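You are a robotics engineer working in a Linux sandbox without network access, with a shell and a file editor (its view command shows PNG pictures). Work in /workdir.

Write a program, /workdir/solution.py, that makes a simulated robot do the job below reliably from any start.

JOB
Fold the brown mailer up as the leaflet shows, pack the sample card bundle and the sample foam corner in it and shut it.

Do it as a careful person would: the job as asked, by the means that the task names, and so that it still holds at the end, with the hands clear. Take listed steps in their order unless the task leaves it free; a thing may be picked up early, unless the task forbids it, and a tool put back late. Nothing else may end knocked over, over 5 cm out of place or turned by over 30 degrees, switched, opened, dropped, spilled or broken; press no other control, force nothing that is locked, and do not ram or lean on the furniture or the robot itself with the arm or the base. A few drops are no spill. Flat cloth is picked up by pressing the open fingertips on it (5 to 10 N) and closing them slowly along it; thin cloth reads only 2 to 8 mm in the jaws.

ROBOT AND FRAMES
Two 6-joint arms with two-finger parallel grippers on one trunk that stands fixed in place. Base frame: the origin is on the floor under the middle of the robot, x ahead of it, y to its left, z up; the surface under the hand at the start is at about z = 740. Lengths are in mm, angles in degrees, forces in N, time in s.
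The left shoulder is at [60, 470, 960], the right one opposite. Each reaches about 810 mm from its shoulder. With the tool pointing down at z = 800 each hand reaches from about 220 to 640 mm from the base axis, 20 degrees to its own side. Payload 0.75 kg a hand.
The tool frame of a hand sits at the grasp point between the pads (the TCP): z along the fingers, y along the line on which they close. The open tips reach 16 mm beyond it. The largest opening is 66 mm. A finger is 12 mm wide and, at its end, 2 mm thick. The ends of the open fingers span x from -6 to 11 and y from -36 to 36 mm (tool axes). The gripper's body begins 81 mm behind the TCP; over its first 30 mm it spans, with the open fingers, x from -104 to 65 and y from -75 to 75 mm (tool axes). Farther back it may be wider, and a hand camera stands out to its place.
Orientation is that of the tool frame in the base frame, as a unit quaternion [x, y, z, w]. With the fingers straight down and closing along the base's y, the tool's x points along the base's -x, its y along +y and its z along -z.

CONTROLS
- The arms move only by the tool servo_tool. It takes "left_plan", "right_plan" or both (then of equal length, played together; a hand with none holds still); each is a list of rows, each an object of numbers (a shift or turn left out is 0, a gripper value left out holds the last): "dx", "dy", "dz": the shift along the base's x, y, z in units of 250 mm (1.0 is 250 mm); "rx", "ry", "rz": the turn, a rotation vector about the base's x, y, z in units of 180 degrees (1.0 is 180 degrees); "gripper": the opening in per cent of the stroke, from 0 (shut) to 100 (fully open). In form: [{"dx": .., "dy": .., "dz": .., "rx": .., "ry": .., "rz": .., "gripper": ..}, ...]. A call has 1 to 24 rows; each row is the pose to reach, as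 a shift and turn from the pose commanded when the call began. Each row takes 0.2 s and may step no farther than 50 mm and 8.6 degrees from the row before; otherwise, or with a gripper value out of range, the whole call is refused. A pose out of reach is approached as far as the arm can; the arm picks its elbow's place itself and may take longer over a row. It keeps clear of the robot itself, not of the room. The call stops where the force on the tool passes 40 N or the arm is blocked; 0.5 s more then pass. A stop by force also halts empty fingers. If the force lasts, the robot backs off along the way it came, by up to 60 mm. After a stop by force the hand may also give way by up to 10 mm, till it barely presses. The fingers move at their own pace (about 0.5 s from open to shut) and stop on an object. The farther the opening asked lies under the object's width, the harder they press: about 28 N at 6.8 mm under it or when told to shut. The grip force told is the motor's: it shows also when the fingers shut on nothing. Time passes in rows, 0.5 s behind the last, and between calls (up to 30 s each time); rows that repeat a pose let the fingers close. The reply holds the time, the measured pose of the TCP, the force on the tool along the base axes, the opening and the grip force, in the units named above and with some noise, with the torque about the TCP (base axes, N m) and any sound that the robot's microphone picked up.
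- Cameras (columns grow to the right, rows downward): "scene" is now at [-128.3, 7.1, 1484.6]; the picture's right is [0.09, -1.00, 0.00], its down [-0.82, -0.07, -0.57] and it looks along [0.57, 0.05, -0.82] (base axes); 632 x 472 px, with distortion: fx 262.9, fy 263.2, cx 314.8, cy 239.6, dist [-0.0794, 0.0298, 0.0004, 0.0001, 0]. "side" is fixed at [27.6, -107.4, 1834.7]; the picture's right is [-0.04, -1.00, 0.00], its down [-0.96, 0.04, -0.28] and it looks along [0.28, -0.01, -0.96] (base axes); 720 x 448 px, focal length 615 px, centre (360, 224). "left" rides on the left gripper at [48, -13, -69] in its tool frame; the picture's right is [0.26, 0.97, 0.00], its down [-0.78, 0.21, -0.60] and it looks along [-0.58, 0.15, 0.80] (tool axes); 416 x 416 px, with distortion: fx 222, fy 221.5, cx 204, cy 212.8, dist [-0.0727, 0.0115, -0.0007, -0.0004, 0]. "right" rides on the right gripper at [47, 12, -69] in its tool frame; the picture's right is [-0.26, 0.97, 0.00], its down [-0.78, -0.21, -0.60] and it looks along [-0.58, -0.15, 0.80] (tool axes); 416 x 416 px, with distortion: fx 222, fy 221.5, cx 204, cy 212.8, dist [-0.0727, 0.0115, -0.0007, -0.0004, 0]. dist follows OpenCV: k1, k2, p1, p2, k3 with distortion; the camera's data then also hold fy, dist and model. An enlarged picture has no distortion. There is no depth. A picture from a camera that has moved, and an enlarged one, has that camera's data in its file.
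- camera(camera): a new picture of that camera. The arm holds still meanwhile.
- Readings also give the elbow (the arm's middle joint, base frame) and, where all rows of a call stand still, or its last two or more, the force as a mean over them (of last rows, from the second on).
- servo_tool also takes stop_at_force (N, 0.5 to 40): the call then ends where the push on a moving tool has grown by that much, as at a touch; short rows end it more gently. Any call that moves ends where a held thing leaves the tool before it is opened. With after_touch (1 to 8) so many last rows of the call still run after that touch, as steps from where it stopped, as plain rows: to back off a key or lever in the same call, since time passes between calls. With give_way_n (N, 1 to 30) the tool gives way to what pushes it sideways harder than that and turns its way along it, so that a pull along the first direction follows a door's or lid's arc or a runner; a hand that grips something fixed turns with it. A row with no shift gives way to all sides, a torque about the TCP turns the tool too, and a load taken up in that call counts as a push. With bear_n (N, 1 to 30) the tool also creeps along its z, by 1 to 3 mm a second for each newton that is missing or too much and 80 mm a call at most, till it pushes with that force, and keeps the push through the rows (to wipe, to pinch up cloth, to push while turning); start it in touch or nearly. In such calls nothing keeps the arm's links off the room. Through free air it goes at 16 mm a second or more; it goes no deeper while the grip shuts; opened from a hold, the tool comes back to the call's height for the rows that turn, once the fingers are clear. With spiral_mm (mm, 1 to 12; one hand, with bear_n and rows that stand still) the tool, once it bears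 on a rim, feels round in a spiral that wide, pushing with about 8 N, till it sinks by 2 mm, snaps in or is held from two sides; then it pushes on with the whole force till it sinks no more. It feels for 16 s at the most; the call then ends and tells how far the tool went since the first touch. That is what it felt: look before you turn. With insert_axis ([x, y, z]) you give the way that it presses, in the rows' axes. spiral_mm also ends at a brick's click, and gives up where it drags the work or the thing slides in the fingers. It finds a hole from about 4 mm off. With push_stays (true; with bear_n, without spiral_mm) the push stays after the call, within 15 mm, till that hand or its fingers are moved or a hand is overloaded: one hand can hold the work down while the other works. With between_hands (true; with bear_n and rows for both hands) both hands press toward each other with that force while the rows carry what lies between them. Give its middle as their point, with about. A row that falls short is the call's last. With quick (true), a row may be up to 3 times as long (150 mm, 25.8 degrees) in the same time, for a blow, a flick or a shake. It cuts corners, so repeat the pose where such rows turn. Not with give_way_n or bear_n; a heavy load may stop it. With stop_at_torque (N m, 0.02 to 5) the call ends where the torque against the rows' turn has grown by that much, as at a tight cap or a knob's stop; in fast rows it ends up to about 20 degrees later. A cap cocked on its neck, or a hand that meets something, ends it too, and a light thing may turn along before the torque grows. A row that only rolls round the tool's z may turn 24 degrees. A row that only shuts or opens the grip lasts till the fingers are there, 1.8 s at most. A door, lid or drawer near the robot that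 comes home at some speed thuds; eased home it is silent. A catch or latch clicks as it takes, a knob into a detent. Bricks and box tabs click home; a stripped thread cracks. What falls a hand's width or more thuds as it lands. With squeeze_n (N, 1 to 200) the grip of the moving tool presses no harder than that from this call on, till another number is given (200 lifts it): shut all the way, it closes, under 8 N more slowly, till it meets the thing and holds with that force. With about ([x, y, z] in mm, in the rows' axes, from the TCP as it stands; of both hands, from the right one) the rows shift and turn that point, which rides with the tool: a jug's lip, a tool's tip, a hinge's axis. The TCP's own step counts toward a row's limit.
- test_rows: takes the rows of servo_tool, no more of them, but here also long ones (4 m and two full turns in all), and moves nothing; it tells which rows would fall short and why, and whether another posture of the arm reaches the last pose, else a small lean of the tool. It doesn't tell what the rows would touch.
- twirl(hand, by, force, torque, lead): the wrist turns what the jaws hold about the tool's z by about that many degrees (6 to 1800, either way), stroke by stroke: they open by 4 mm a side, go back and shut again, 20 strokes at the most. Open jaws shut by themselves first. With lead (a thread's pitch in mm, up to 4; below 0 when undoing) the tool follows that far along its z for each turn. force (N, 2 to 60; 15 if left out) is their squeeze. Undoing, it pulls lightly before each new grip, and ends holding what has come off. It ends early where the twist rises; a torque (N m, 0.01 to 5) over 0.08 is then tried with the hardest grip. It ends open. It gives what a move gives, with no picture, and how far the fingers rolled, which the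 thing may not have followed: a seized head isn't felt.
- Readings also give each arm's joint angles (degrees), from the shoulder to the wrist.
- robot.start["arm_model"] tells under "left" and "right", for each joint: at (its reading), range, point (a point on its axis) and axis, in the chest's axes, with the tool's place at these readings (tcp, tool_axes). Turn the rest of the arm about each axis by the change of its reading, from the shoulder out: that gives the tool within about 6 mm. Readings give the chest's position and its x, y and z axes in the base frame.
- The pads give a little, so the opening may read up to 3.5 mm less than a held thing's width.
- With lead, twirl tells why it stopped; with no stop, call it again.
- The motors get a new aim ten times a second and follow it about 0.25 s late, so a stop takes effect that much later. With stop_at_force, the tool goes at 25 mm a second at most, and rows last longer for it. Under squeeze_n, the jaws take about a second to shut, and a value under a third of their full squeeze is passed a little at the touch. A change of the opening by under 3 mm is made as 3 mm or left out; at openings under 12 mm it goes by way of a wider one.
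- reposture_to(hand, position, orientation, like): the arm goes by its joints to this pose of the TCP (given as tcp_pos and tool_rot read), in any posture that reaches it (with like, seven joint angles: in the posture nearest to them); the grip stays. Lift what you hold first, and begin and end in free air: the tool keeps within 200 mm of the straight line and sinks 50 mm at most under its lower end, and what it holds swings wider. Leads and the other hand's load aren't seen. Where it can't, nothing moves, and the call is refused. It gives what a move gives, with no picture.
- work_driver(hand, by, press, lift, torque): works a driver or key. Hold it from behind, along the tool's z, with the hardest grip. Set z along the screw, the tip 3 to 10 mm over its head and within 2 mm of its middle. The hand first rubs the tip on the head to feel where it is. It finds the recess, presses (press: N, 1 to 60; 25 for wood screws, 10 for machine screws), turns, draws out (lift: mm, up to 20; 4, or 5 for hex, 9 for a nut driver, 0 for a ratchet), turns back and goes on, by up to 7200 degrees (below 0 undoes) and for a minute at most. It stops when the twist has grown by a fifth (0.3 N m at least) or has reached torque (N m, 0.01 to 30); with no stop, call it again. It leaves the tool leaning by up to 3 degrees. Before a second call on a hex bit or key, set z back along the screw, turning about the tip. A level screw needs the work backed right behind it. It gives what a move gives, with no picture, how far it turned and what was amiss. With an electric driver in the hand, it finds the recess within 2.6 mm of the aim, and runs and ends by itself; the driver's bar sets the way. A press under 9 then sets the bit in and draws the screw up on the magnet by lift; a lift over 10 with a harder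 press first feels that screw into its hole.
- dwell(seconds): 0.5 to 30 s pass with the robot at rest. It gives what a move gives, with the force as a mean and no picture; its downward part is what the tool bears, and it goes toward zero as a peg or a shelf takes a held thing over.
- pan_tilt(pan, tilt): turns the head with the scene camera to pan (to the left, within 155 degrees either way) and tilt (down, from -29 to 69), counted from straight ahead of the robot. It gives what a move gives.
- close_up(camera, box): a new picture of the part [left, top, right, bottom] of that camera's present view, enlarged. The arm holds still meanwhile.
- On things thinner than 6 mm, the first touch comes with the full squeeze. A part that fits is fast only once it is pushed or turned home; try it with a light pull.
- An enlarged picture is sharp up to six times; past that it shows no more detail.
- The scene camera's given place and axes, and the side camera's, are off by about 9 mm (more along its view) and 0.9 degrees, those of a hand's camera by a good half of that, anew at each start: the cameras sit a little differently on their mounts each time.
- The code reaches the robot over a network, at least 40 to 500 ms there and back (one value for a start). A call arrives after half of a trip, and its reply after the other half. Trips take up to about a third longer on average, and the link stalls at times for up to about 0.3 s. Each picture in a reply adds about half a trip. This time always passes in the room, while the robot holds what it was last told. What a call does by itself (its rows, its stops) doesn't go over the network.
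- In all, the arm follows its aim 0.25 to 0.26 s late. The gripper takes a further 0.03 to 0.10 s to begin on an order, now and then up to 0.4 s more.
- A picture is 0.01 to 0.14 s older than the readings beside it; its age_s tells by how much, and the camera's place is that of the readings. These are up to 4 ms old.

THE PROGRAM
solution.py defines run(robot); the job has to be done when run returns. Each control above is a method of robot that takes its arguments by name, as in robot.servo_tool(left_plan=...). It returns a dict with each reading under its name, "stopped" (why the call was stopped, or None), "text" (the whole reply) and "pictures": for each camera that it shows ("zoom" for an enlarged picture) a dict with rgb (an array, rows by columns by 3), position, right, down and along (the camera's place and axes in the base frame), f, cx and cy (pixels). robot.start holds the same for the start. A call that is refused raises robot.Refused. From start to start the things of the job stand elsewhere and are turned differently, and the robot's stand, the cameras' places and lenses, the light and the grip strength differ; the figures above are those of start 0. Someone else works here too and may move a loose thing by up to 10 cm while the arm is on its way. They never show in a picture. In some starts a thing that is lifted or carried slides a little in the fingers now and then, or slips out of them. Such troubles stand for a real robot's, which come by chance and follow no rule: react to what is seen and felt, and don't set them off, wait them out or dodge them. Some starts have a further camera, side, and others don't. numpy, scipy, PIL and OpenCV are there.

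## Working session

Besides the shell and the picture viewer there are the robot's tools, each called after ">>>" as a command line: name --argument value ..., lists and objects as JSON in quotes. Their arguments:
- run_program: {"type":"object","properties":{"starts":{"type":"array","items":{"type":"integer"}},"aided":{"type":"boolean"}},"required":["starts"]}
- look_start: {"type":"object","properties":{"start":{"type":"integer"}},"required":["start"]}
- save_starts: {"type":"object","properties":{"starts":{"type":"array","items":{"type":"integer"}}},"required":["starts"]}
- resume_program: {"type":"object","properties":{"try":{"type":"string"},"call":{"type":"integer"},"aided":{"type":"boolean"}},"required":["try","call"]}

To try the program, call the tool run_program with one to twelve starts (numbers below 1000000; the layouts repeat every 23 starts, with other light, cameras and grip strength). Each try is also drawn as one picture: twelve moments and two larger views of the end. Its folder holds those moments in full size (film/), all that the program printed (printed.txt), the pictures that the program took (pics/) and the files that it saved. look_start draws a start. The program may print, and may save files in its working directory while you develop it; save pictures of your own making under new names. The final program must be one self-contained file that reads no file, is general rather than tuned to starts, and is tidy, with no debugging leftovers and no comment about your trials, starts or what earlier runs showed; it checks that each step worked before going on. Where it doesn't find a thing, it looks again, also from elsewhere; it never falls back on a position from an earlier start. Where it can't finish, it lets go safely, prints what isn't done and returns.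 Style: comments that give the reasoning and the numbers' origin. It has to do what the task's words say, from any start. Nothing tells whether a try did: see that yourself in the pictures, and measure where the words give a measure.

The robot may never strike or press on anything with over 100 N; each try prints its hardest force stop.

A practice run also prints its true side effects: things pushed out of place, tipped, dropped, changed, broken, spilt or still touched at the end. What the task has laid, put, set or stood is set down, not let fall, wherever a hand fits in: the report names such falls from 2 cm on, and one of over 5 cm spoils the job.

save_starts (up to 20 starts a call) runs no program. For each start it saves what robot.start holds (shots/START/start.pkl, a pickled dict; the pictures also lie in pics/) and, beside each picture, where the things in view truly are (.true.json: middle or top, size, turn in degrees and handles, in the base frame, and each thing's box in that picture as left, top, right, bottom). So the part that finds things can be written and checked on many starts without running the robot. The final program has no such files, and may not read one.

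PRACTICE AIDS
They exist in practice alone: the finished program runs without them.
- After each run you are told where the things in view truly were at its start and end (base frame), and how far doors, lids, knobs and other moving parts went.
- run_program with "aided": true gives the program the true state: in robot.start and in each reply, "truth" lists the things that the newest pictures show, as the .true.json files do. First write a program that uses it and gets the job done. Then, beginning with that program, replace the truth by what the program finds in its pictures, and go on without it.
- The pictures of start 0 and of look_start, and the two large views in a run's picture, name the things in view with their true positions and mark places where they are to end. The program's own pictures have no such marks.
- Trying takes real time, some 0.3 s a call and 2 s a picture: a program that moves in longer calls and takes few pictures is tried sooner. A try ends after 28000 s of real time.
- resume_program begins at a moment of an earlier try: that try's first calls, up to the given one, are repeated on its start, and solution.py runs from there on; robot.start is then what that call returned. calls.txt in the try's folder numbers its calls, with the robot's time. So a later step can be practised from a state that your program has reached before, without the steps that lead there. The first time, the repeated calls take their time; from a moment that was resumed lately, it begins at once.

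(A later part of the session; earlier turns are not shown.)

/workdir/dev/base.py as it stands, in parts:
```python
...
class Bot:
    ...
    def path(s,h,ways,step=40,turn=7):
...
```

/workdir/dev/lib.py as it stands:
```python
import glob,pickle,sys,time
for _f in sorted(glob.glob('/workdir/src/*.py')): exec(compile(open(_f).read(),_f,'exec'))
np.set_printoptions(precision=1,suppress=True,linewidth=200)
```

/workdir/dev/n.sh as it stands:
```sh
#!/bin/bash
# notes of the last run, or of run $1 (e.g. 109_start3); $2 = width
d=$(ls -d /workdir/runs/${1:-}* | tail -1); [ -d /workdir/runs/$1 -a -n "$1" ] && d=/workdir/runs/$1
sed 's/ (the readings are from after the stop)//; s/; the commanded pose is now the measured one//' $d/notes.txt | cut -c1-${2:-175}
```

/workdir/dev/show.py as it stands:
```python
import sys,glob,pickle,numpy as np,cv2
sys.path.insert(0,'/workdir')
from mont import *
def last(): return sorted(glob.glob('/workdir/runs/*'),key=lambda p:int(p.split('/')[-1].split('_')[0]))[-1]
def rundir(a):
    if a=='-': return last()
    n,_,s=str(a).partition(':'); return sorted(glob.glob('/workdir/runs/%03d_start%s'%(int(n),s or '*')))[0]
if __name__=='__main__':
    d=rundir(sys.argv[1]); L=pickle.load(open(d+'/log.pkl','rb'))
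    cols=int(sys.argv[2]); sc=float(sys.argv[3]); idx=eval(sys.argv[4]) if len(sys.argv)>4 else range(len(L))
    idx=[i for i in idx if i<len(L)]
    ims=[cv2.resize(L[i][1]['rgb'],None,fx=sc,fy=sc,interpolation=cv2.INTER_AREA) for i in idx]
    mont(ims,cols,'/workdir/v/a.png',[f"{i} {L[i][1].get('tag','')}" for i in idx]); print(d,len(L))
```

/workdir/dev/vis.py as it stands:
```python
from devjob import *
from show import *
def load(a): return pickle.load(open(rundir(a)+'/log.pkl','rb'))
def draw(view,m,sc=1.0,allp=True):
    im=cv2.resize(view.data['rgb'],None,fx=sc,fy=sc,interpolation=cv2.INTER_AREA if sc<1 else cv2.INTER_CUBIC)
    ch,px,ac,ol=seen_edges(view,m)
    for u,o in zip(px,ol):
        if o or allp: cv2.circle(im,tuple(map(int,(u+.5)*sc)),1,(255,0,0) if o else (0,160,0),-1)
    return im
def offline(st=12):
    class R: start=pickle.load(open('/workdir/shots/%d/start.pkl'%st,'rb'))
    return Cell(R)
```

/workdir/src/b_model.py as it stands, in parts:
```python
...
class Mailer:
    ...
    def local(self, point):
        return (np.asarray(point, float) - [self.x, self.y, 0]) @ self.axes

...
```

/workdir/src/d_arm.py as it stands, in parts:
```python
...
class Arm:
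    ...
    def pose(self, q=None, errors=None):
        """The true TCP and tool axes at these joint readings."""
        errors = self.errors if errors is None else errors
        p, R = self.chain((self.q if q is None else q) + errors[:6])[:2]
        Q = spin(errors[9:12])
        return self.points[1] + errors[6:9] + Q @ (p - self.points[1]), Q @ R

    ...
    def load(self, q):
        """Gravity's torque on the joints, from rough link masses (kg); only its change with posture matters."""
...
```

```bash
cd /workdir; dev/n.sh 114_start10 220 | awk '/CK left/{f=1} f' | head -50; echo; dev/n.sh 114_start1 220 | grep -n -i -B3 -A3 'stop\|TROUBLE' | head -50; cat src/i_pack.py
```

```text
CK left 536
    drag (-75, -24, 65) (75, -24, 65)
#546 look 344 9 -90 (+4 -0 +0 t0)  
#547 look 344 9 -90 (+4 -0 +0 t0)  
    load card bundle 7.62
    pick card bundle [1. 0. 0.] 0.0 0.93
    gripped 49.2 [-391.6   27.8    3.3]
#559 look 344 9 -90 (+4 -0 +0 t0)  
STOP 560 stopped in row 16 (left hand): the held thing left the tool
#571 look 352 -86 -89 (+4 -1 +0 t0)  
    load card bundle -7.35
    park card bundle -8.31 [330. 240.   0.] 0.28
    pick card bundle [-1. -3.  0.] 0.0 0.48
#584 look 352 -86 -89 (+4 -1 +0 t0)  
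    load card bundle -7.48
    park card bundle -8.44 [330. 240.   0.] 0.28
    pick card bundle [-1. -3.  0.] 0.0 0.48
#597 look 352 -86 -89 (+4 -1 +0 t0)  
    load card bundle -7.42
    park card bundle -8.38 [330. 240.   0.] 0.28
    pick card bundle [-1. -3.  0.] 0.0 0.48
#610 look 352 -86 -88 (+4 -1 +1 t0)  
    load card bundle -7.58
    park card bundle -8.54 [330. 240.   0.] 0.28
    pick card bundle [-1. -3.  0.] 0.0 0.48
#623 look 352 -86 -88 (+4 -1 -0 t0)  
    load card bundle -7.46
    park card bundle -8.42 [330. 240.   0.] 0.28
    pick card bundle [-1. -3.  0.] 0.0 0.48
#636 look 352 -86 -88 (+4 -1 -0 t0)  
    load card bundle -7.79
    park card bundle -8.75 [330. 240.   0.] 0.28
    pick card bundle [-1. -3.  0.] 0.0 0.48
FAILED the card bundle is not in the box

35-#192 look 393 14 -85 (-2 -1 +0 t0)  
36-    landed [ 1.4 -1.4  1.2] -1.73 -1.74 [-0.5 -2.1 27.6]
37-    bitten 54.4 13.0 [-4.2  6.3 33.4]
38:STOP 201 stopped in row 5 (left hand): the force on the tool passed its limit at 40 N
39-    tilted 53.9 0.2 [ 0.2 -0.8 -0.3]
40-#210 look 398 1 -85 (-2 -0 +0 t0) li=1/2 
41-    landed [ 0.3 -2.5 -0.8] -1.51 -1.21 [-2.6  2.8 28.9]
--
47-    bitten 65.5 12.0 [-1.2  0.5 24. ]
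48-    tilted 60.4 12.7 [-2.  -1.6 20.2]
49-#242 look 398 -1 -85 (-3 -1 +0 t0) ri=23/24 
50:STOP 253 stopped in row 6 (left hand): the held thing left the tool
51-  shut 2 l[-50,-61,3] w11 F[-4,-3,15] r[75,22,8] w0 F[1,0,28] | front=75 [400,1,-84,0] 
52-  130 l[-32,-30,37] w0 F[0,-4,1] r[75,22,8] w0 F[1,0,29] | front=130 [401,1,-84,0] 
53-  152 l[-32,-18,24] w0 F[-2,-12,27] r[75,22,8] w0 F[-2,2,29] | front=156 lfe=-56 rfe=-56 [401,1,-84,0] 
--
86-  clamped l[-93,21,17] w2 F[-2,-3,21] | back=92 front=79 lbe=89 lw=12 lid=-13 rbe=88 [386,11,-86,0] 
87-  roll 74 l[-93,20,16] w2 F[-2,-2,24] r[81,12,64] w41 F[3,-2,2] | back=92 lbe=89 lw=12 rbe=89 ri=90 ro=83 rt=8 [386,11,-86,0] 
88-  roll 61 l[-93,20,16] w2 F[-2,-1,26] r[77,14,53] w38 F[2,-3,6] | back=92 lbe=89 lw=12 rbe=90 ri=111 ro=88 rt=9 [386,11,-86,0] 
89:STOP 430 stopped in row 4 (right hand): the held thing left the tool
90-  roll 89 l[-92,20,16] w2 F[0,1,23] r[85,12,48] w16 F[-4,3,9] | back=92 lbe=89 lw=12 rbe=90 ri=128 ro=90 rt=29 [385,11,-87,0] 
91-  over l[97,-39,82] w0 F[-2,-1,0] r[90,12,46] w8 F[1,1,11] | back=91 rbe=90 ri=121 ro=90 rt=58 [386,10,-87,0]  c[-433, -4, 8] yaw58 t0 f[367, -31, 8] yaw-61 t0
92-  eased l[96,-39,74] w0.0 F[2,2,28] r[90,11,45] w8.2 F[0,1,11] g23 | 90.3 63.0 116.7 foot u86.8 z2.4 b87 f82 [386,10,-88,0]
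--
99-    PUSH LOST : [0.1, -0.1, 960.0]
100-chest axes: [[1.0, 0.0, 0.0], [0.0, 1.0, 0.0], [0.0, 0.0, 1.0]]
101-head pan, tilt: [15.6, 61.2]
102:stops so far: 1, the hardest at 40 N
103-#463 look 386 20 -92 (+0 +1 +0 t0) rw=92/-1 ~ rt=90/40 ri=90/68 ro=90/52
104-#464 look 386 18 -92 (+0 -1 -0 t0) rw=3/-1 ~ rt=0/40 ri=23/68 ro=32/52
105-#465 look 386 19 -92 (+0 -0 -0 t0) rw=-1/-1 
--
155-    load foam corner 12.42
156-    pick foam corner [-2. -2.  0.] -1.5 0.73
157-    gripped 0.0 [367.   41.    2.7]
158:STOP 639 stopped in row 1 (right hand): the force on the tool passed its limit at 54 N
159-#644 look 342 9 -90 (-0 -1 +0 t0)  
160-    load foam corner 12.33
161-    pick foam corner [-1. -2.  0.] 0.0 0.72


# ---------------------------------------------------------------- packing
class Grip:
    """A way to take a thing and lay it in the box: the spot gripped, in the thing's own frame, and where it goes."""

    def __init__(self, spot, place, turn):
        self.spot, self.place, self.turn = np.array([*spot, 0.0]), place, turn

    def axes(self, lean):
        """In the box the fingers close along X, and the hand leans forward to keep its camera off the lid."""
        return yawed(-self.turn) @ aim([0, lean, -1], [0, 1, 0])


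LEAN = 0.28
# For each thing: the hand, the width gripped, the squeeze in N (foam dents easily) and the two grips that fit the box.
PACKING = {'card bundle': ('left', 52, 14, [Grip((0, 0), (-24, 0), 0), Grip((0, 0), (-24, 0), 180)]),
           'foam corner': ('right', 24, 7, [Grip((-23, 10), (33, -7), 0), Grip((10, -23), (33, 6), -90)])}
SURE = 0.66                          # a picture of the thing matches better than this; anything else matches worse
LIKELY = 0.55                        # enough close by, where the fingers hide a part and nothing else is in question


class Packer(Folder):
    def find(self, name):
        """Looks over the whole table, then closely at the best match; the arms stand aside for a second look."""
        for aside in (0, 1):
            view = self.close_up(np.array([[x, y, 0] for x in (220, 700) for y in (-520, 520)]))
            thing = find_thing(view, name, np.array([450, 0, 0]), (230, 540))
            view = self.close_up(thing.middle + [[-90, -90, 0], [90, 90, 0], [-90, 90, 0], [90, -90, 0]])
            thing = find_thing(view, name, thing.middle, (21, 21))
            if thing.match > SURE:
                return thing
            self.swing(**{hand: Way(REST[hand] + [-40, -130 * SIDE[hand], 60], DOWN) for hand in HANDS})
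        self.rest(*HANDS)
        return None

    def grip_way(self, thing, grip, lean, lift, opening=None, push=(0, 0, 0)):
        R = yawed(thing.yaw) @ grip.axes(lean)
        return Way(thing.world(grip.spot) + (4 + lift) * UP - R @ TIP, R, opening, push)

    def haul(self, thing, goal, grip, lean, lift):
        """The easiest level way from one place of a thing to another, turning either way round: margin and poses."""
        hand, turn, options = PACKING[thing.name][0], wrap(goal.yaw - thing.yaw), []
        for turn in (turn, turn - 360 * np.sign(turn)):
            for delay in (1, 2.5):
                count = int(max(abs(turn) / 8, np.linalg.norm(goal.middle - thing.middle) / 30, 2))
                ways = [self.grip_way(Thing(thing.name, *(thing.middle + part * (goal.middle - thing.middle))[:2],
                                            thing.yaw + turn * part ** delay), grip, lean, lift) for part in np.linspace(0, 1, count + 1)]
                options.append((self.comfort(hand, [self.grip_way(thing, grip, lean, 0)] + ways) - abs(turn) / 60 - delay / 2, ways))
        return max(options, key=lambda option: option[0])

    def holds(self, name):
        hand, width = PACKING[name][:2]
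        return 0.4 * width < self.arm[hand].width < width + 5

    def pick(self, thing, grip, lean):
        """Takes a thing off the table after a last look from the hand; False if it has gone or is not in the jaws."""
        hand, width, squeeze, _ = PACKING[thing.name]
        opening = min(OPEN, width + 22)
        above = Grip((0, 0), grip.place, grip.turn)      # from over its middle, no finger hides the thing
        self.swing(**{hand: self.grip_way(thing, above, lean, 130, OPEN)})
        self.go(hand, self.grip_way(thing, above, lean, 60))
        seen = find_thing(self.hand_view(hand), thing.name, thing.middle, (30, 30), looks=hues)
        turn = wrap(seen.yaw - thing.yaw, 180 if thing.name == 'card bundle' else 360)
        self.say('pick', thing.name, seen.middle - thing.middle, turn, seen.match)
        if seen.match < LIKELY or np.linalg.norm(seen.middle - thing.middle) > 20 or abs(turn) > 15:
            return False
        thing.middle, thing.yaw = seen.middle, thing.yaw + turn
        self.go(hand, self.grip_way(thing, grip, lean, 40))
        self.settle(hand, self.grip_way(thing, grip, lean, 22, opening), 1.2)
        self.touch(hand, self.grip_way(thing, grip, lean, 0))
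        self.touch(hand, self.grip_way(thing, grip, lean, 0, 0), squeeze_n=squeeze)
        self.say('gripped', self.arm[hand].width, self.where(hand))
        return self.holds(thing.name)

    def carry(self, name, ways, step=25):
        """Takes a thing along; False if it has left the jaws or has met something. A little sliding does no harm."""
        hand = PACKING[name][0]
        for _ in range(3):
            arrived = self.go(hand, *ways, step=step, free=False, carrying=True)
            if arrived or not self.holds(name) or 'left the tool' not in self.stopped:
                return arrived and self.holds(name)
            ways = ways[np.argmin([np.linalg.norm(way.p - self.arm[hand].pose()[0]) for way in ways]):]
        return False

    def set_down(self, thing, grip, lean, opening):
        """Lowers what the hand holds onto the table or the box's floor and opens; False if it did not get there."""
        hand = PACKING[thing.name][0]
        self.carry(thing.name, [self.grip_way(thing, grip, lean, 2, push=-2 * UP)], 9)
        self.say('down', self.arm[hand].width, self.where(hand))
        if self.where(hand)[2] > 14:
            return False
        self.shift(hand, 0 * UP, opening, free=False)
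        self.shift(hand, 25 * UP, free=False, step=9, squeeze_n=200)
        return True

    def lift_off(self, hand):
        """Straight up from whatever the hand did, sideways out from before the lid, and to rest."""
        if self.where(hand)[2] < 100:
            self.shift(hand, 0 * UP, OPEN, free=False, squeeze_n=200)
            self.shift(hand, (115 - self.where(hand)[2]) * UP, free=False, step=20)
        if abs(self.where(hand)[0]) < 200:
            self.shift(hand, [0, min(-50 - self.where(hand)[1], 0), 10])
            self.shift(hand, [SIDE[hand] * 240 - self.where(hand)[0], 0, 0])
        self.rest(hand)

    def park(self, thing, spots):
        """Lays a thing down on the handiest of some free spots, turned so that it is easy to take again."""
        hand, _, _, grips = PACKING[thing.name]
        options = []
        for lean in (LEAN, 0.6, -0.3):
            for grip in grips:
                for spot in spots:
                    # The hand's camera points forward and outward, 60 degrees from where it points in the box.
                    goal = Thing(thing.name, *spot, grip.turn - 90 - 60 * SIDE[hand])
                    margin, ways = self.haul(thing, goal, grip, lean, 14)
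                    options.append((min(margin, 10) - 2 * (lean != LEAN), ways, goal, grip, lean))
        margin, ways, goal, grip, lean = max(options, key=lambda option: option[0])
        self.say('park', thing.name, margin, goal.middle, lean)
        if margin < -12:
            raise Failed(f'the {thing.name} is out of reach')
        if self.pick(thing, grip, lean):
            if self.carry(thing.name, self.haul(thing, goal, grip, lean, 14)[1]):
                self.set_down(goal, grip, lean, OPEN)
        self.lift_off(hand)

    def in_box(self, name, place, turn):
        return Thing(name, *self.mailer.world([*place, 0])[:2], self.mailer.yaw + turn)

    def ways_into_box(self, thing, grip):
        """Low over the table to the side of the box, so that a slip is no fall, and only then up and over the wall."""
        hand = PACKING[thing.name][0]
        goal = self.in_box(thing.name, grip.place, grip.turn)
        beside = self.in_box(thing.name, (SIDE[hand] * 285, -8), grip.turn)
        margin, ways = self.haul(thing, beside, grip, LEAN, 14)
        near = self.in_box(thing.name, (SIDE[hand] * 160, -8), grip.turn)
        # A lid wing that is folded in stands over the side wall, so the way leads round in front of it.
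        detour = [(SIDE[hand] * X, -50) for X in (128, 45) if self.mailer.folds[f'{hand} wing'] > 15]
        high = [near] + [self.in_box(thing.name, place, grip.turn) for place in detour] + [goal]
        return margin, ways, [self.grip_way(near, grip, LEAN, 14)] + [self.grip_way(t, grip, LEAN, 78) for t in high], goal

    def load(self, thing):
        """One attempt to lay a thing in the box; True if it was let go there."""
        hand, width, _, grips = PACKING[thing.name]
        margin, grip = max(((self.ways_into_box(thing, grip)[0], grip) for grip in grips), key=lambda option: option[0])
        self.say('load', thing.name, margin)
        if margin < -5:
            self.park(thing, self.free_spots(thing, self.mailer.world([[x, y, 0] for x in (-230, 0, 230) for y in (-60, 60)])))
            return False
        if self.pick(thing, grip, LEAN) and self.carry(thing.name, self.ways_into_box(thing, grip)[1]):
            self.look()
            _, low, high, goal = self.ways_into_box(thing, grip)
            if self.carry(thing.name, low[-1:] + high):
                self.note('over')
                if self.set_down(goal, grip, LEAN, width + 7):
                    self.shift(hand, 75 * UP, step=20)
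                    return True
            if self.holds(thing.name):
                # Something is in the way: back to the table, so that nothing falls.
                self.shift(hand, max(90 - self.where(hand)[2], 0) * UP, free=False)
                self.carry(thing.name, high[-2::-1] + low[-1:])
        self.lift_off(hand)
        return False

    def inspect(self, hand, name):
        """Looks into the box with a hand's camera."""
        R = aim([0, LEAN, -1], [0, 1, 0])
        if abs(self.where(hand)[0]) > 100:
            self.swing(**{hand: self.way([SIDE[hand] * 230, -50, 115], R, OPEN)})
            self.go(hand, self.way([SIDE[hand] * 20, -50, 115], R))
        self.go(hand, self.way([SIDE[hand] * 20, -12, 105], R, OPEN))
        return find_thing(self.hand_view(hand), name, self.mailer.world([0, 0, 0]), (66, 66), top=THICK + BOARD, ground=CARD, looks=hues)

    def make_room(self, bundle):
        """Pushes the bundle to the left; the open fingers could not put it that near the wall."""
        X, Y, _ = self.mailer.local(bundle.middle)

        def at(x, z):
            return self.way([x, np.clip(Y, -8, 3), z], aim([0, LEAN, -1], [0, 1, 0]), 0)

        self.go('left', at(X + 42, 100), at(X + 42, 30))
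        self.touch('left', at(X + 42, 9), at(-12, 9))
        self.note('pushed')
        self.touch('left', at(-4, 12))
        self.go('left', at(-4, 110))

    def is_inside(self, thing):
        return thing.match > LIKELY and (np.abs(self.mailer.local(thing.corners())[:, :2]) < [92, 62]).all()

    def free_spots(self, thing, keep_off):
        """The nearest few spots on the thing's side of the table that are clear of some points and of the leaflet."""
        s = -SIDE[PACKING[thing.name][0]]
        spots = np.array([(x, s * y, 0) for x in range(290, 600, 40) for y in range(200, 520, 40)], float)
        room = np.array([min(np.linalg.norm((keep_off - spot)[:, :2], axis=1).min() - 105, self.room.off_leaflet(spot) - 120,
                             depth_in(self.room.table, spot)[0] - 65, 0) for spot in spots])
        cost = np.linalg.norm(spots - thing.middle, axis=1) + np.linalg.norm(spots - [380, s * 400, 0], axis=1) - 10 * room
        return spots[np.argsort(cost)[:4], :2]

    def put_aside(self, name, keep_off):
        """Moves a thing if it lies within 40 mm of where the mailer will be; on a crowded table less must do."""
        for gap in (40, 8, 8, 8, 8, 8):
            thing = self.find(name)
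            if thing is None:
                raise Failed(f'the {name} was not found')
            if np.linalg.norm((keep_off[:, None] - thing.corners())[..., :2], axis=2).min() > gap:
                return
            self.park(thing, self.free_spots(thing, keep_off))
        raise Failed(f'the {name} could not be put out of the way')

    def pack(self, name):
        """Gets a thing into the box and returns it as seen there."""
        hand = PACKING[name][0]
        for _ in range(7):
            self.look()
            thing = self.find(name)
            if thing and not self.is_inside(thing):
                if not self.load(thing):
                    continue
            thing = self.inspect(hand, name)
            self.say('inspected', self.mailer.local(thing.middle), wrap(thing.yaw - self.mailer.yaw), thing.match)
            if self.is_inside(thing):
                return thing
            self.lift_off(hand)
        raise Failed(f'the {name} is not in the box')
```

```bash
cd /workdir; ls runs/114_start10 | head -20; ls runs/114_start10/film; sed -n '555,572p' runs/114_start10/calls.txt | cut -c1-260; ls runs/114_start10/pics | awk -F_ '$1>=552 && $1<=575' | grep png; cat dev/t65.py
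```

```text
calls.txt
ck_107.pkl
ck_125.pkl
ck_144.pkl
ck_163.pkl
ck_193.pkl
ck_203.pkl
ck_213.pkl
ck_227.pkl
ck_242.pkl
ck_273.pkl
ck_300.pkl
ck_327.pkl
ck_337.pkl
ck_358.pkl
ck_380.pkl
ck_390.pkl
ck_413.pkl
ck_414.pkl
ck_456.pkl
00_0s.png
01_41s.png
02_87s.png
03_130s.png
04_200s.png
05_311s.png
06_480s.png
07_627s.png
08_781s.png
09_820s.png
10_1012s.png
11_1156s.png
555 986.6 s servo_tool
556 988.0 s servo_tool
557 989.7 s servo_tool
558 993.4 s servo_tool
559 993.5 s close_up
560 998.0 s servo_tool
561 999.2 s servo_tool
562 1000.5 s servo_tool
563 1001.5 s servo_tool
564 1002.6 s servo_tool
565 1004.4 s servo_tool
566 1009.9 s servo_tool
567 1011.7 s servo_tool
568 1012.5 s reposture_to
569 1012.7 s close_up
570 1013.0 s camera
571 1013.3 s close_up
572 1013.7 s close_up
553_zoom.png
560_zoom.png
567_zoom.png
569_zoom.png
import sys,pickle,numpy as np,cv2
sys.path.insert(0,'/workdir/dev'); sys.path.insert(0,'/workdir')
from show import *
# t65.py cols scale run:start@call ...
ims=[];tags=[]
for a in sys.argv[3:]:
    r,n=a.split('@'); L=pickle.load(open(rundir(r)+'/log.pkl','rb'))
    p=min((p for k,p in L),key=lambda p:abs(p['n']-int(n))); sc=float(sys.argv[2])
    ims.append(cv2.resize(p['rgb'],None,fx=sc,fy=sc,interpolation=cv2.INTER_AREA)); tags.append(a+' '+p['tag'])
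mont(ims,int(sys.argv[1]),'/workdir/v/a.png',tags)
```

```bash
cd /workdir; python3 - <<'E'
import pickle
L=pickle.load(open('runs/114_start10/log.pkl','rb'))
for k,p in L:
    if 552<=p['n']<=575: print(k,p['n'],p['tag'],list(p.keys()))
E
ls runs/114_start10/pics | grep -v json | tr '\n' ' ' | cut -c1-1500; python3 dev/t65.py 2 1 114:10@553 114:10@559 114:10@571 114:10@569
```

```text
left 552  ['position', 'right', 'down', 'along', 'f', 'cx', 'cy', 'fy', 'dist', 'model', 'age_s', 'rgb', 'truth', 'tag', 'n', 'state', 'scene_error', 'gains', 'mailer', 'errors', 'guess', 'mounts']
scene_zoom 559 look: ['position', 'right', 'down', 'along', 'f', 'cx', 'cy', 'age_s', 'rgb', 'truth', 'tag', 'n', 'state', 'scene_error', 'gains', 'mailer', 'errors', 'guess', 'mounts']
scene_zoom 569 look: ['position', 'right', 'down', 'along', 'f', 'cx', 'cy', 'age_s', 'rgb', 'truth', 'tag', 'n', 'state', 'scene_error', 'gains', 'mailer', 'errors', 'guess', 'mounts']
scene 570 look: ['position', 'right', 'down', 'along', 'f', 'cx', 'cy', 'fy', 'dist', 'model', 'age_s', 'rgb', 'truth', 'tag', 'n', 'state', 'scene_error', 'gains', 'mailer', 'errors', 'guess', 'mounts']
scene_zoom 571 look: ['position', 'right', 'down', 'along', 'f', 'cx', 'cy', 'age_s', 'rgb', 'truth', 'tag', 'n', 'state', 'scene_error', 'gains', 'mailer', 'errors', 'guess', 'mounts']
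scene_zoom 572  ['position', 'right', 'down', 'along', 'f', 'cx', 'cy', 'age_s', 'rgb', 'truth', 'tag', 'n', 'state', 'scene_error', 'gains', 'mailer', 'errors', 'guess', 'mounts']
scene_zoom 573  ['position', 'right', 'down', 'along', 'f', 'cx', 'cy', 'age_s', 'rgb', 'truth', 'tag', 'n', 'state', 'scene_error', 'gains', 'mailer', 'errors', 'guess', 'mounts']
000_left.png 000_right.png 000_scene.png 000_side.png 003_scene.png 004_scene.png 005_zoom.png 007_left.png 010_left.png 012_left.png 014_left.png 017_left.png 019_left.png 022_left.png 024_left.png 026_left.png 029_left.png 032_right.png 035_right.png 037_right.png 039_right.png 042_right.png 044_right.png 047_right.png 049_right.png 051_right.png 054_right.png 056_scene.png 057_zoom.png 058_scene.png 059_zoom.png 060_zoom.png 065_left.png 084_zoom.png 085_zoom.png 086_zoom.png 087_zoom.png 088_zoom.png 103_zoom.png 104_scene.png 105_zoom.png 117_zoom.png 129_zoom.png 150_zoom.png 172_zoom.png 193_zoom.png 198_zoom.png 204_zoom.png 206_zoom.png 215_zoom.png 217_zoom.png 219_zoom.png 227_zoom.png 239_zoom.png 250_zoom.png 265_zoom.png 281_zoom.png 285_zoom.png 295_zoom.png 303_zoom.png 305_zoom.png 314_zoom.png 318_zoom.png 324_zoom.png 331_zoom.png 334_zoom.png 336_zoom.png 343_zoom.png 347_zoom.png 352_zoom.png 360_zoom.png 363_zoom.png 365_zoom.png 371_zoom.png 382_zoom.png 386_zoom.png 392_zoom.png 394_zoom.png 396_zoom.png 404_zoom.png 409_zoom.png 416_zoom.png 418_zoom.png 420_zoom.png 427_zoom.png 438_zoom.png 443_zoom.png 448_zoom.png 450_zoom.png 452_zoom.png 454_zoom.png 462_zoom.png 463_zoom.png 468_zoom.png 470_zoom.png 476_zoom.png 478_zoom.png 481_zoom.png 486_zoom.png 492_zoom.png 494_zoom.png 496_zoom.png 498_zoom.png 506_zoom.png 507_zoom.png 508_scene.png 509_zoom.png 510_zoom.png 511_scene.png 512_zoom.png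 513_zoom.png 514_scene.png 515_zoom.png 519_zoom.pn
```

View /workdir/v/a.png

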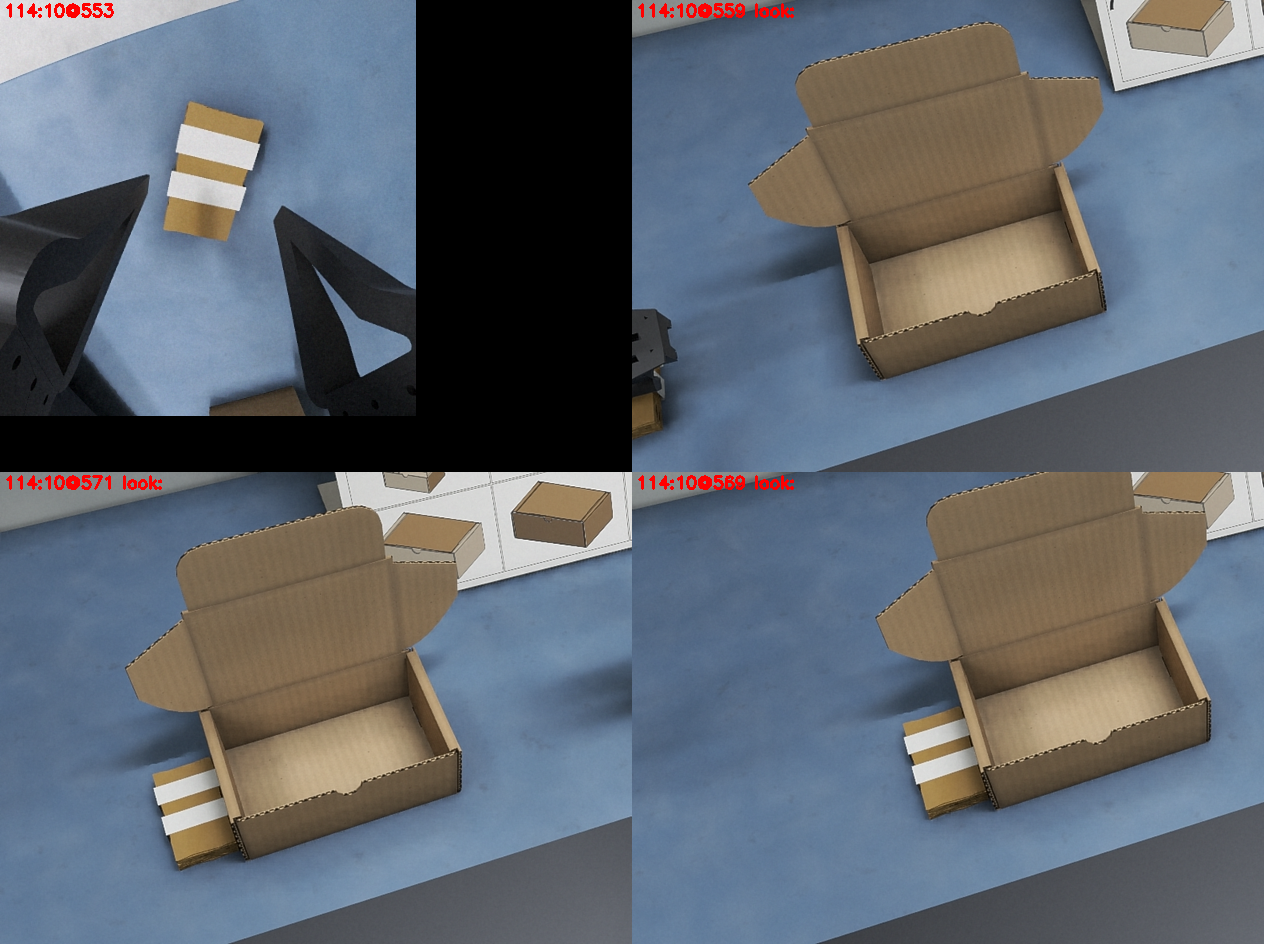

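```bash
cd /workdir; grep -n "559\|560\|561" runs/114_start10/printed.txt | head; ls runs/114_start10 | grep -v ck_; cat dev/common.py 2>/dev/null | head -150; ls dev
```

```text
calls.txt
film
film.png
log.pkl
moves.pkl
notes.txt
pics
printed.txt
solution.py
__pycache__
an1.py
base.py
build.py
coll.py
crop.py
ctl.py
devjob.py
dry.py
ds.py
ed.py
go.py
h1.py
h2.py
h3.py
h4.py
h5.py
h6.py
h7.py
hs.py
kin.py
lagchk.py
lay.py
lay2.py
lib.py
ls.py
mk.sh
mm.sh
mv.py
n.sh
old_h_fold_1.txt
ov.py
q.py
rect.py
s1.py
s2.py
s3.py
s4.py
s5.py
see.py
show.py
sim.py
t1.py
t10.py
t2.py
t20.py
t21.py
t22.py
t23.py
t24.py
t25.py
t26.py
t27.py
t3.py
t30.py
t31.py
t32.py
t33.py
t34.py
t35.py
t36.py
t4.py
t40.py
t41.py
t42.py
t43.py
t44.py
t45.py
t46.py
t47.py
t48.py
t5.py
t50.py
t51.py
t52.py
t6.py
t60.py
t61.py
t62.py
t63.py
t64.py
t65.py
t66.py
t67.py
t68.py
t69.py
t7.py
t70.py
t71.py
t72.py
t73.py
t74.py
t75.py
t76.py
t77.py
t8.py
t9.py
tf.py
tops.py
vis.py
x1.py
```

```bash
cd /workdir; cat dev/devjob.py; cat dev/mv.py; cat runs/114_start10/printed.txt | tail -20 | cut -c1-250
```

```text
from lib import *
import os
SHORT={'front wall':'front','back wall':'back','lid':'lid','tuck flap':'flap'}
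for _h in HANDS: SHORT.update({_h+' outer wall':_h+' outer',_h+' wall top':_h+' top',_h+' inner wall':_h+' inner',_h+' front ear':_h+' front ear',_h+' back ear':_h+' back ear',_h+' lid wing':_h+' wing'})
def tfolds(truth): return {SHORT[t['name'][13:]]:t['now'] for t in truth or [] if 'now' in t}
def tpose(truth):
    for t in truth or []:
        if t['name']=='brown mailer': return t['centre'][:2]+[t['yaw'],t['tilt']]
    return []
def ab(n): return ''.join(w[0] for w in n.split()) if ' ' in n else n
def fs(f,lim=1.5): return ' '.join('%s=%.0f'%(ab(k),v) for k,v in sorted(f.items()) if abs(v)>lim)
class Rec:
    def __init__(s,robot): s.robot=robot; s.start=robot.start; s.log=[]; s.n=0; s.truth=None; s.job=None; s.tag=''; s.Refused=robot.Refused
    def __getattr__(s,name):
        f=getattr(s.robot,name)
        def call(**kw):
            r=f(**kw); s.n+=1
            if r.get('stopped'): print('STOP',s.n,r['stopped'])
            if 'sound' in r.get('text','').lower() or 'click' in r.get('text','').lower(): print('HEARD',s.n,r.get('heard','?'+r['text'][-80:]))
            for c,p in (r.get('pictures') or {}).items():
                if name not in('camera','close_up'): continue
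                s.truth=r.get('truth'); p=dict(p); p['truth']=s.truth; p['tag']=s.tag; p['n']=s.n; p['state']={k:v for k,v in s.job.reply.items() if k not in('pictures','text','truth','arm_model')}
                j=s.job; p['scene_error']=j.scene_error; p['gains']=j.gains; p['mailer']=j.mailer and (j.mailer.x,j.mailer.y,j.mailer.yaw,dict(j.mailer.folds)); p['errors']={h:j.arm[h].errors for h in HANDS}; p['guess']=s.__dict__.get('guess'); p['mounts']={h:(j.arm[h].mount.position,j.arm[h].mount.axes,j.arm[h].pose()) for h in HANDS if hasattr(j.arm[h],'mount')}
                s.log.append((kw.get('camera')+('_zoom' if c=='zoom' else ''),p))
            return r
        return call
def begin(robot,cls,ck=None):
    rec=Rec(robot)
    if ck:
        d=pickle.load(open(ck,'rb')); j=object.__new__(cls); j.gains=(1,1,1); j.clicks=0; j.stopped=''; j.patience=np.inf; j.order=list(HANDS); j.__dict__.update(d['job']); j.robot=rec; rec.n=d['n']; j.reply=d['reply']; [(a.__dict__.setdefault('synced',True),a.__dict__.setdefault('trail',[])) for a in j.arm.values()]
    else: j=cls(rec)
    rec.job=j; return j
def check(j,name):
    if getattr(j,'dry',0): return
    d={k:v for k,v in j.__dict__.items() if k not in('robot','reply') and not callable(v)}
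    o=d['overview'].at(d['overview'].position,d['overview'].axes); d['overview']=o
    for v in [o]+[a.mount for a in j.arm.values() if hasattr(a,'mount')]:
        for k in ('rgb','bright','brown','robot'): v.__dict__.pop(k,None)
        v.data={k:x for k,x in v.data.items() if k!='rgb'}
    pickle.dump(dict(job=d,n=j.robot.n,reply={k:v for k,v in j.reply.items() if k!='pictures'}),open('ck_%s.pkl'%name,'wb')); isinstance(name,str) and print('CK',name,j.robot.n)
def end(j): pickle.dump(j.robot.log,open('log.pkl','wb'))
def peek(j,tag,P=None,rad=150):
    j.robot.tag=tag
    if P is None: v=j.mailer_view(j.mailer)
    else: v=j.close_up(j.mailer.world(np.array(P)+rad*np.array([[1,0,0],[-1,0,0],[0,1,0],[0,-1,0]])))
    j.robot.tag=''; f=tfolds(j.robot.truth); print(tag,'|',fs(f),tpose(j.robot.truth)); return v,f
def tip(j,h,t=TIP): p,R=j.arm[h].pose(); return j.mailer.local(p+R@t)
def rep(j,h,tag='',t=TIP):
    a=j.arm[h]; p,R=a.pose(a.wanted); print(tag,h[0],'want',j.mailer.local(p+R@t),'at',tip(j,h,t),'F',a.force@j.mailer.axes)
def at(j,P,R,g=None,t=TIP,F=(0,0,0)):
    R=j.mailer.axes@R; return Way(j.mailer.world(P)-R@t,R,g,j.mailer.axes@F)
class Dry:
    start=None; Refused=Exception
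    def dwell(s,**k): return s.job.reply
def dry(j):
    def play(commands,**o):
        for h,p in commands.items():
            a=j.arm[h]; a.command=p[-1][0]; a.q=a.command+a.lag(a.command,0)
            for q,g in p:
                if g is not None: a.opening=g; a.width=max(g,6)
            P,R=a.pose(); z=min((P+R@(TIP+[0,s*a.opening/2,0]))[2] for s in(-1,1)); a.force=np.array([0,0,3*max(0,2-z)])
        return True
    for a in j.arm.values(): a.lag_terms=a.lag_terms*0; a.learn=lambda k:0; a.lead=lambda q,p:0*q
    def reposture(h,p,R,bend=1):
        a=j.arm[h]; q=a.posture(p,R,bend)
        if q is None: raise Failed('reposture %s'%p)
        j.play({h:[(x,None) for x in np.linspace(a.q,q,20)]}); a.wanted=q; a.push=np.zeros(3); a.trim=np.zeros(3); a.synced=True
    j.reposture=reposture
    j.play=play; j.close_up=lambda *a,**k:None; j.picture=lambda *a,**k:None; j.mailer_view=lambda *a,**k:None
    j.fit_mailer=lambda v,g,*a,**k:(g,300,1.0); j.robot.robot.job=j; j.dry=True
_begin=begin
def begin(robot,cls,ck=None):
    if isinstance(robot,Dry) and not ck:
        robot.start=pickle.load(open('/workdir/shots/12/start.pkl','rb')); j=_begin(robot,cls); j.mailer=Mailer(*eval(os.environ.get('M','387,130,-88')))
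        for h,a in j.arm.items(): a.q=a.wanted=a.command=a.solve(REST[h],DOWN,a.q); a.synced=True
        j.prepare=lambda:None
    else: j=_begin(robot,cls,ck)
    if isinstance(robot,Dry): dry(j)
    return j

def trace(j):
    move=j.move; j.robot.moves=[]
    def wrapped(ways,**o):
        q0={h:j.arm[h].q for h in ways}; ok=move(ways,**o)
        for h in ways:
            a=j.arm[h]; p,R,pts,ax=a.chain(a.q)
            j.robot.moves.append(dict(h=h,q=a.q,q0=q0[h],qc=a.command,want=a.wanted,s=a.heading,g=a.load(a.q),F=a.force,T=np.array(j.reply.get(h+'_wrist_torque',[0,0,0])),free=o.get('free',True),J=np.r_[np.cross(ax,p-pts).T,ax.T],R=R,tag=j.robot.tag,n=j.robot.n))
        return ok
    j.move=wrapped
def end(j):
    pickle.dump(j.robot.log,open('log.pkl','wb')); pickle.dump(j.robot.__dict__.get('moves',[]),open('moves.pkl','wb'))
def tf(j,n=None,P=(0,-60,30),r=110):
    j.close_up(j.mailer.world(np.array(P)+r*np.array([[1,0,0],[-1,0,0],[0,1,0],[0,-1,0]]))); f=tfolds(j.robot.truth)
    return f.get(n,np.nan) if n else fs(f)
def hover(j,h,w,tol=0.8):
    a=j.arm[h]; off=np.zeros(3)
    for k in range(4):
        j.move({h:[Way(w.p+off,w.R,w.opening)]},free=k==0); e=w.p-a.pose()[0]
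        if np.abs(e[:2]).max()<tol: break
        off=off+e*[1,1,0]
    return j.mailer.axes.T@off
def relook(j,tag='look'):
    v,f=peek(j,tag); j.mailer=j.fit_mailer(v,j.mailer.but(f))[0]
def wait(j,s): j.take(j.robot.dwell(seconds=s))
def note(j,tag):
    j.robot.tag=tag; j.close_up(j.mailer.world(np.array([[230,0,0],[-230,0,0],[0,200,100],[0,-120,0]]))); j.robot.tag=''
    if getattr(j,'dry',0): return
    s=' '.join('%s%s w%.0f F%s'%(h[0],np.round(j.where(h)).astype(int).tolist(),j.arm[h].width,np.round(j.arm[h].force@j.mailer.axes).astype(int).tolist()) for h in HANDS if j.where(h)[2]<170).replace(', ',',')
    f=tfolds(j.robot.truth); f={k:v for k,v in f.items() if abs(v-j.mailer.folds[k])>4}
    print(' ',tag,s,'|',fs(f,-1),str(tpose(j.robot.truth)).replace('.0','').replace(' ',''),things(j) if tag in('over','pushed') else '')
Hands.note=note
def relook(j,tag='look',dryf=None):
    if getattr(j,'dry',0): j.mailer=j.mailer.but(dryf); return
    j.robot.tag=tag; v=j.mailer_view(j.mailer); j.robot.tag=''; f=tfolds(j.robot.truth); m,c,s=j.fit_mailer(v,j.mailer.but(f),slack=14); j.mailer=m
    print(tag,'|',fs(f),tpose(j.robot.truth),'fit %.0f %.0f %.1f n%d %.2f'%(m.x,m.y,m.yaw,c,s))
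def fold(j,**f):
    j.mailer=j.mailer.but({k.replace('_',' '):v for k,v in f.items()})

def need(j,name,lo,hi=999):
    if getattr(j,'dry',0): return
    v=tfolds(j.robot.truth).get(name)
    if v is not None and not lo<=v<=hi: raise Failed('%s=%.0f'%(name,v))

def resync(j):
    if getattr(j,'dry',0):
        for a in j.arm.values(): a.synced=True
        return
    L=pickle.load(open('/workdir/runs/051_start12/ck_ri.pkl','rb'))['job']['arm']
    for h in HANDS: j.arm[h].lag_terms=L[h].lag_terms; j.arm[h].lag_doubt=L[h].lag_doubt; j.reposture(h,REST[h],DOWN)
def foot(j,h,tag):
    j.robot.tag=tag; j.close_up(j.mailer.world(np.array([[150,0,0],[-150,0,0],[0,100,100],[0,-80,0]]))); j.robot.tag=''
    if getattr(j,'dry',0): return
    f=tfolds(j.robot.truth); o,t,i=[f.get(h+' '+n,np.nan) for n in('outer','top','inner')]; a=np.radians(np.cumsum([o,t,i])); L=np.array([63.1,6.8,65.3])
    s=' '.join('%s%s w%.1f F%s'%(k[0],np.round(j.where(k)).astype(int).tolist(),j.arm[k].width,np.round(j.arm[k].force@j.mailer.axes).astype(int).tolist()) for k in HANDS).replace(', ',',')
    print(' ',tag,s,'g%.0f'%j.reply[h+'_grip_force'],'| %.1f %.1f %.1f foot u%.1f z%.1f'%(o,t,i,93.2+L@np.cos(a),1.5+L@np.sin(a)),'b%.0f f%.0f'%(f.get('back',np.nan),f.get('front',np.nan)),str(tpose(j.robot.truth)).replace('.0','').replace(' ',''))
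Hands.foot=foot

def say(j,*a): print('   ',*[np.round(x,2) if isinstance(x,(float,np.floating)) else x for x in a])
Arms.say=say
def things(j):
    out=''
    for t in j.robot.truth or []:
        if t['name'].startswith('sample'): out+=' %s%s yaw%.0f t%.0f'%(t['name'][7],np.round(j.mailer.local(np.array(t['centre'])-TABLE)).astype(int).tolist(),wrap(t['yaw']-j.mailer.yaw),t.get('tilt',0))
    return out
_look=Cell.look
def devlook(j,expected=None,measure=()):
    if getattr(j,'dry',0): j.mailer=j.mailer.but(expected); return
    j.robot.tag='look:'+','.join(measure); g=j.mailer.but(expected); j.robot.guess=(g.x,g.y,g.yaw,dict(g.folds)); v=_look(j,expected,measure); j.robot.tag=''
    f=tfolds(j.robot.truth); m=j.mailer; tp=tpose(j.robot.truth)
    s=' '.join('%s=%.0f/%.0f'%(ab(k),m.folds[k],f.get(k,np.nan)) for k in measure)
    bad=' '.join('%s=%.0f/%.0f'%(ab(k),m.folds[k],f[k]) for k in f if k not in measure and abs(f[k]-m.folds[k])>9)
    print('#%d look %.0f %.0f %.0f'%(j.robot.n,m.x,m.y,m.yaw),'(%+.0f %+.0f %+.0f t%.0f)'%(m.x-tp[0],m.y-tp[1],wrap(m.yaw-tp[2]),tp[3]) if tp else '',s,bad and '~ '+bad)
    if getattr(j,'cheat',0): j.mailer=m.but({k:f[k] for k in measure if k in f})
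    check(j,j.robot.n)
    return v
Cell.look=devlook

_survey=Job.survey_lid
def devsurvey(j,e):
    v=_survey(j,e); f=tfolds(j.robot.truth); print('    true',fs({n:f[n] for n in carried('lid') if n in f},-1)); check(j,j.robot.n); return v
Job.survey_lid=devsurvey
from vis import *
d=rundir(sys.argv[1]); M=pickle.load(open(d+'/moves.pkl','rb')); a,b=int(sys.argv[2]),int(sys.argv[3])
j=pickle.load(open('/workdir/runs/024_start12/ck_cal.pkl','rb'))['job']
for m in M:
    if a<=m['n']<=b:
        arm=j['arm'][m['h']]; p,R=arm.pose(m['q']); pc,Rc=arm.pose(m['qc']); pw,Rw=arm.pose(m['want'])
        print(m['n'],m['h'][0],'tip',p+R@TIP,'want-tip',pw+Rw@TIP-p-R@TIP,'cmd-tip',pc+Rc@TIP-p-R@TIP,'dR',np.degrees(turn_between(Rw,R)),'F',m['F'],'T',np.round(m['T']*10))
FAILED the card bundle is not in the box
```

```bash
cd /workdir; python3 - <<'E'
import sys,pickle,numpy as np
sys.path.insert(0,'dev'); sys.path.insert(0,'.')
from devjob import *
np.set_printoptions(precision=1,suppress=True)
for st in (10,):
    d='runs/114_start%d'%st
    M=pickle.load(open(d+'/moves.pkl','rb')); print(len(M))
    j=pickle.load(open(d+'/ck_559.pkl','rb'))
    print(j['reply']['text'][:900])
    job=j['job']; m=job['mailer']
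    for x in M:
        if 553<=x['n']<=566:
            a=job['arm'][x['h']]; p,R=a.pose(x['q']); pw,Rw=a.pose(x['want'])
            print(x['n'],x['h'],m.local(p+R@TIP),m.local(pw+Rw@TIP),x['F'])
    L=pickle.load(open(d+'/log.pkl','rb'))
    for k,p in L:
        if p['n'] in(552,559,569):
            print(p['n'],[ (t['name'],t['centre'],t.get('size'),t.get('yaw'),t.get('tilt')) for t in p['truth'] if 'sample' in t['name']], p['state']['left_gripper_width'],p['state']['left_tcp_pos'])
E
```

```text
0
time: 993.4
left_tcp_pos: [328.3, 295.5, 771.5]
left_tool_rot: [0.992, -0.011, 0.129, -0.012]
left_force: [0.9, -0.7, -2.4]
left_wrist_torque: [0.01, 0.0, -0.01]
left_gripper_width: 49.2
left_grip_force: 12.8
left_joint angles: [39.5, 16.5, 0.0, 136.0, -32.5, 19.5, -111.9]
left_elbow: [169.9, 378.8, 1230.9]
right_tcp_pos: [293.9, -400.1, 950.1]
right_tool_rot: [0.034, 0.999, 0.014, -0.017]
right_force: [1.6, -0.4, 0.2]
right_wrist_torque: [0.01, -0.01, 0.01]
right_gripper_width: 0.0
right_grip_force: 21.6
right_joint angles: [15.0, -16.5, 0.0, 129.0, 2.2, 69.0, 18.0]
right_elbow: [33.2, -477.1, 1264.9]
left joints allow a turn about the tool's z of: [60.0, -290.0]
chest position: [0.2, 0.2, 959.9]
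chest axes: [[1.0, 0.0, 0.0], [0.0, 1.0, 0.0], [0.0, 0.0, 1.0]]
head pan, tilt: [-19.5, 56.4]
552 [('sample card bundle', [366.0, 404.0, 748.0], [50.0, 90.0, 17.0], -30.0, 0), ('sample foam corner', [317.0, -408.0, 748.0], [70.0, 70.0, 17.0], -80.0, 0)] 65.8 [362.9, 400.4, 819.8]
559 [('sample card bundle', [341.0, 294.0, 749.0], [50.0, 90.0, 17.0], -90.0, 0), ('sample foam corner', [317.0, -408.0, 748.0], [70.0, 70.0, 17.0], -80.0, 0)] 49.2 [328.3, 295.5, 771.5]
569 [('sample card bundle', [344.0, 37.0, 748.0], [50.0, 90.0, 17.0], -88.0, 0), ('sample foam corner', [317.0, -408.0, 748.0], [70.0, 70.0, 17.0], -80.0, 0)] 66.0 [299.5, 404.3, 951.1]
```

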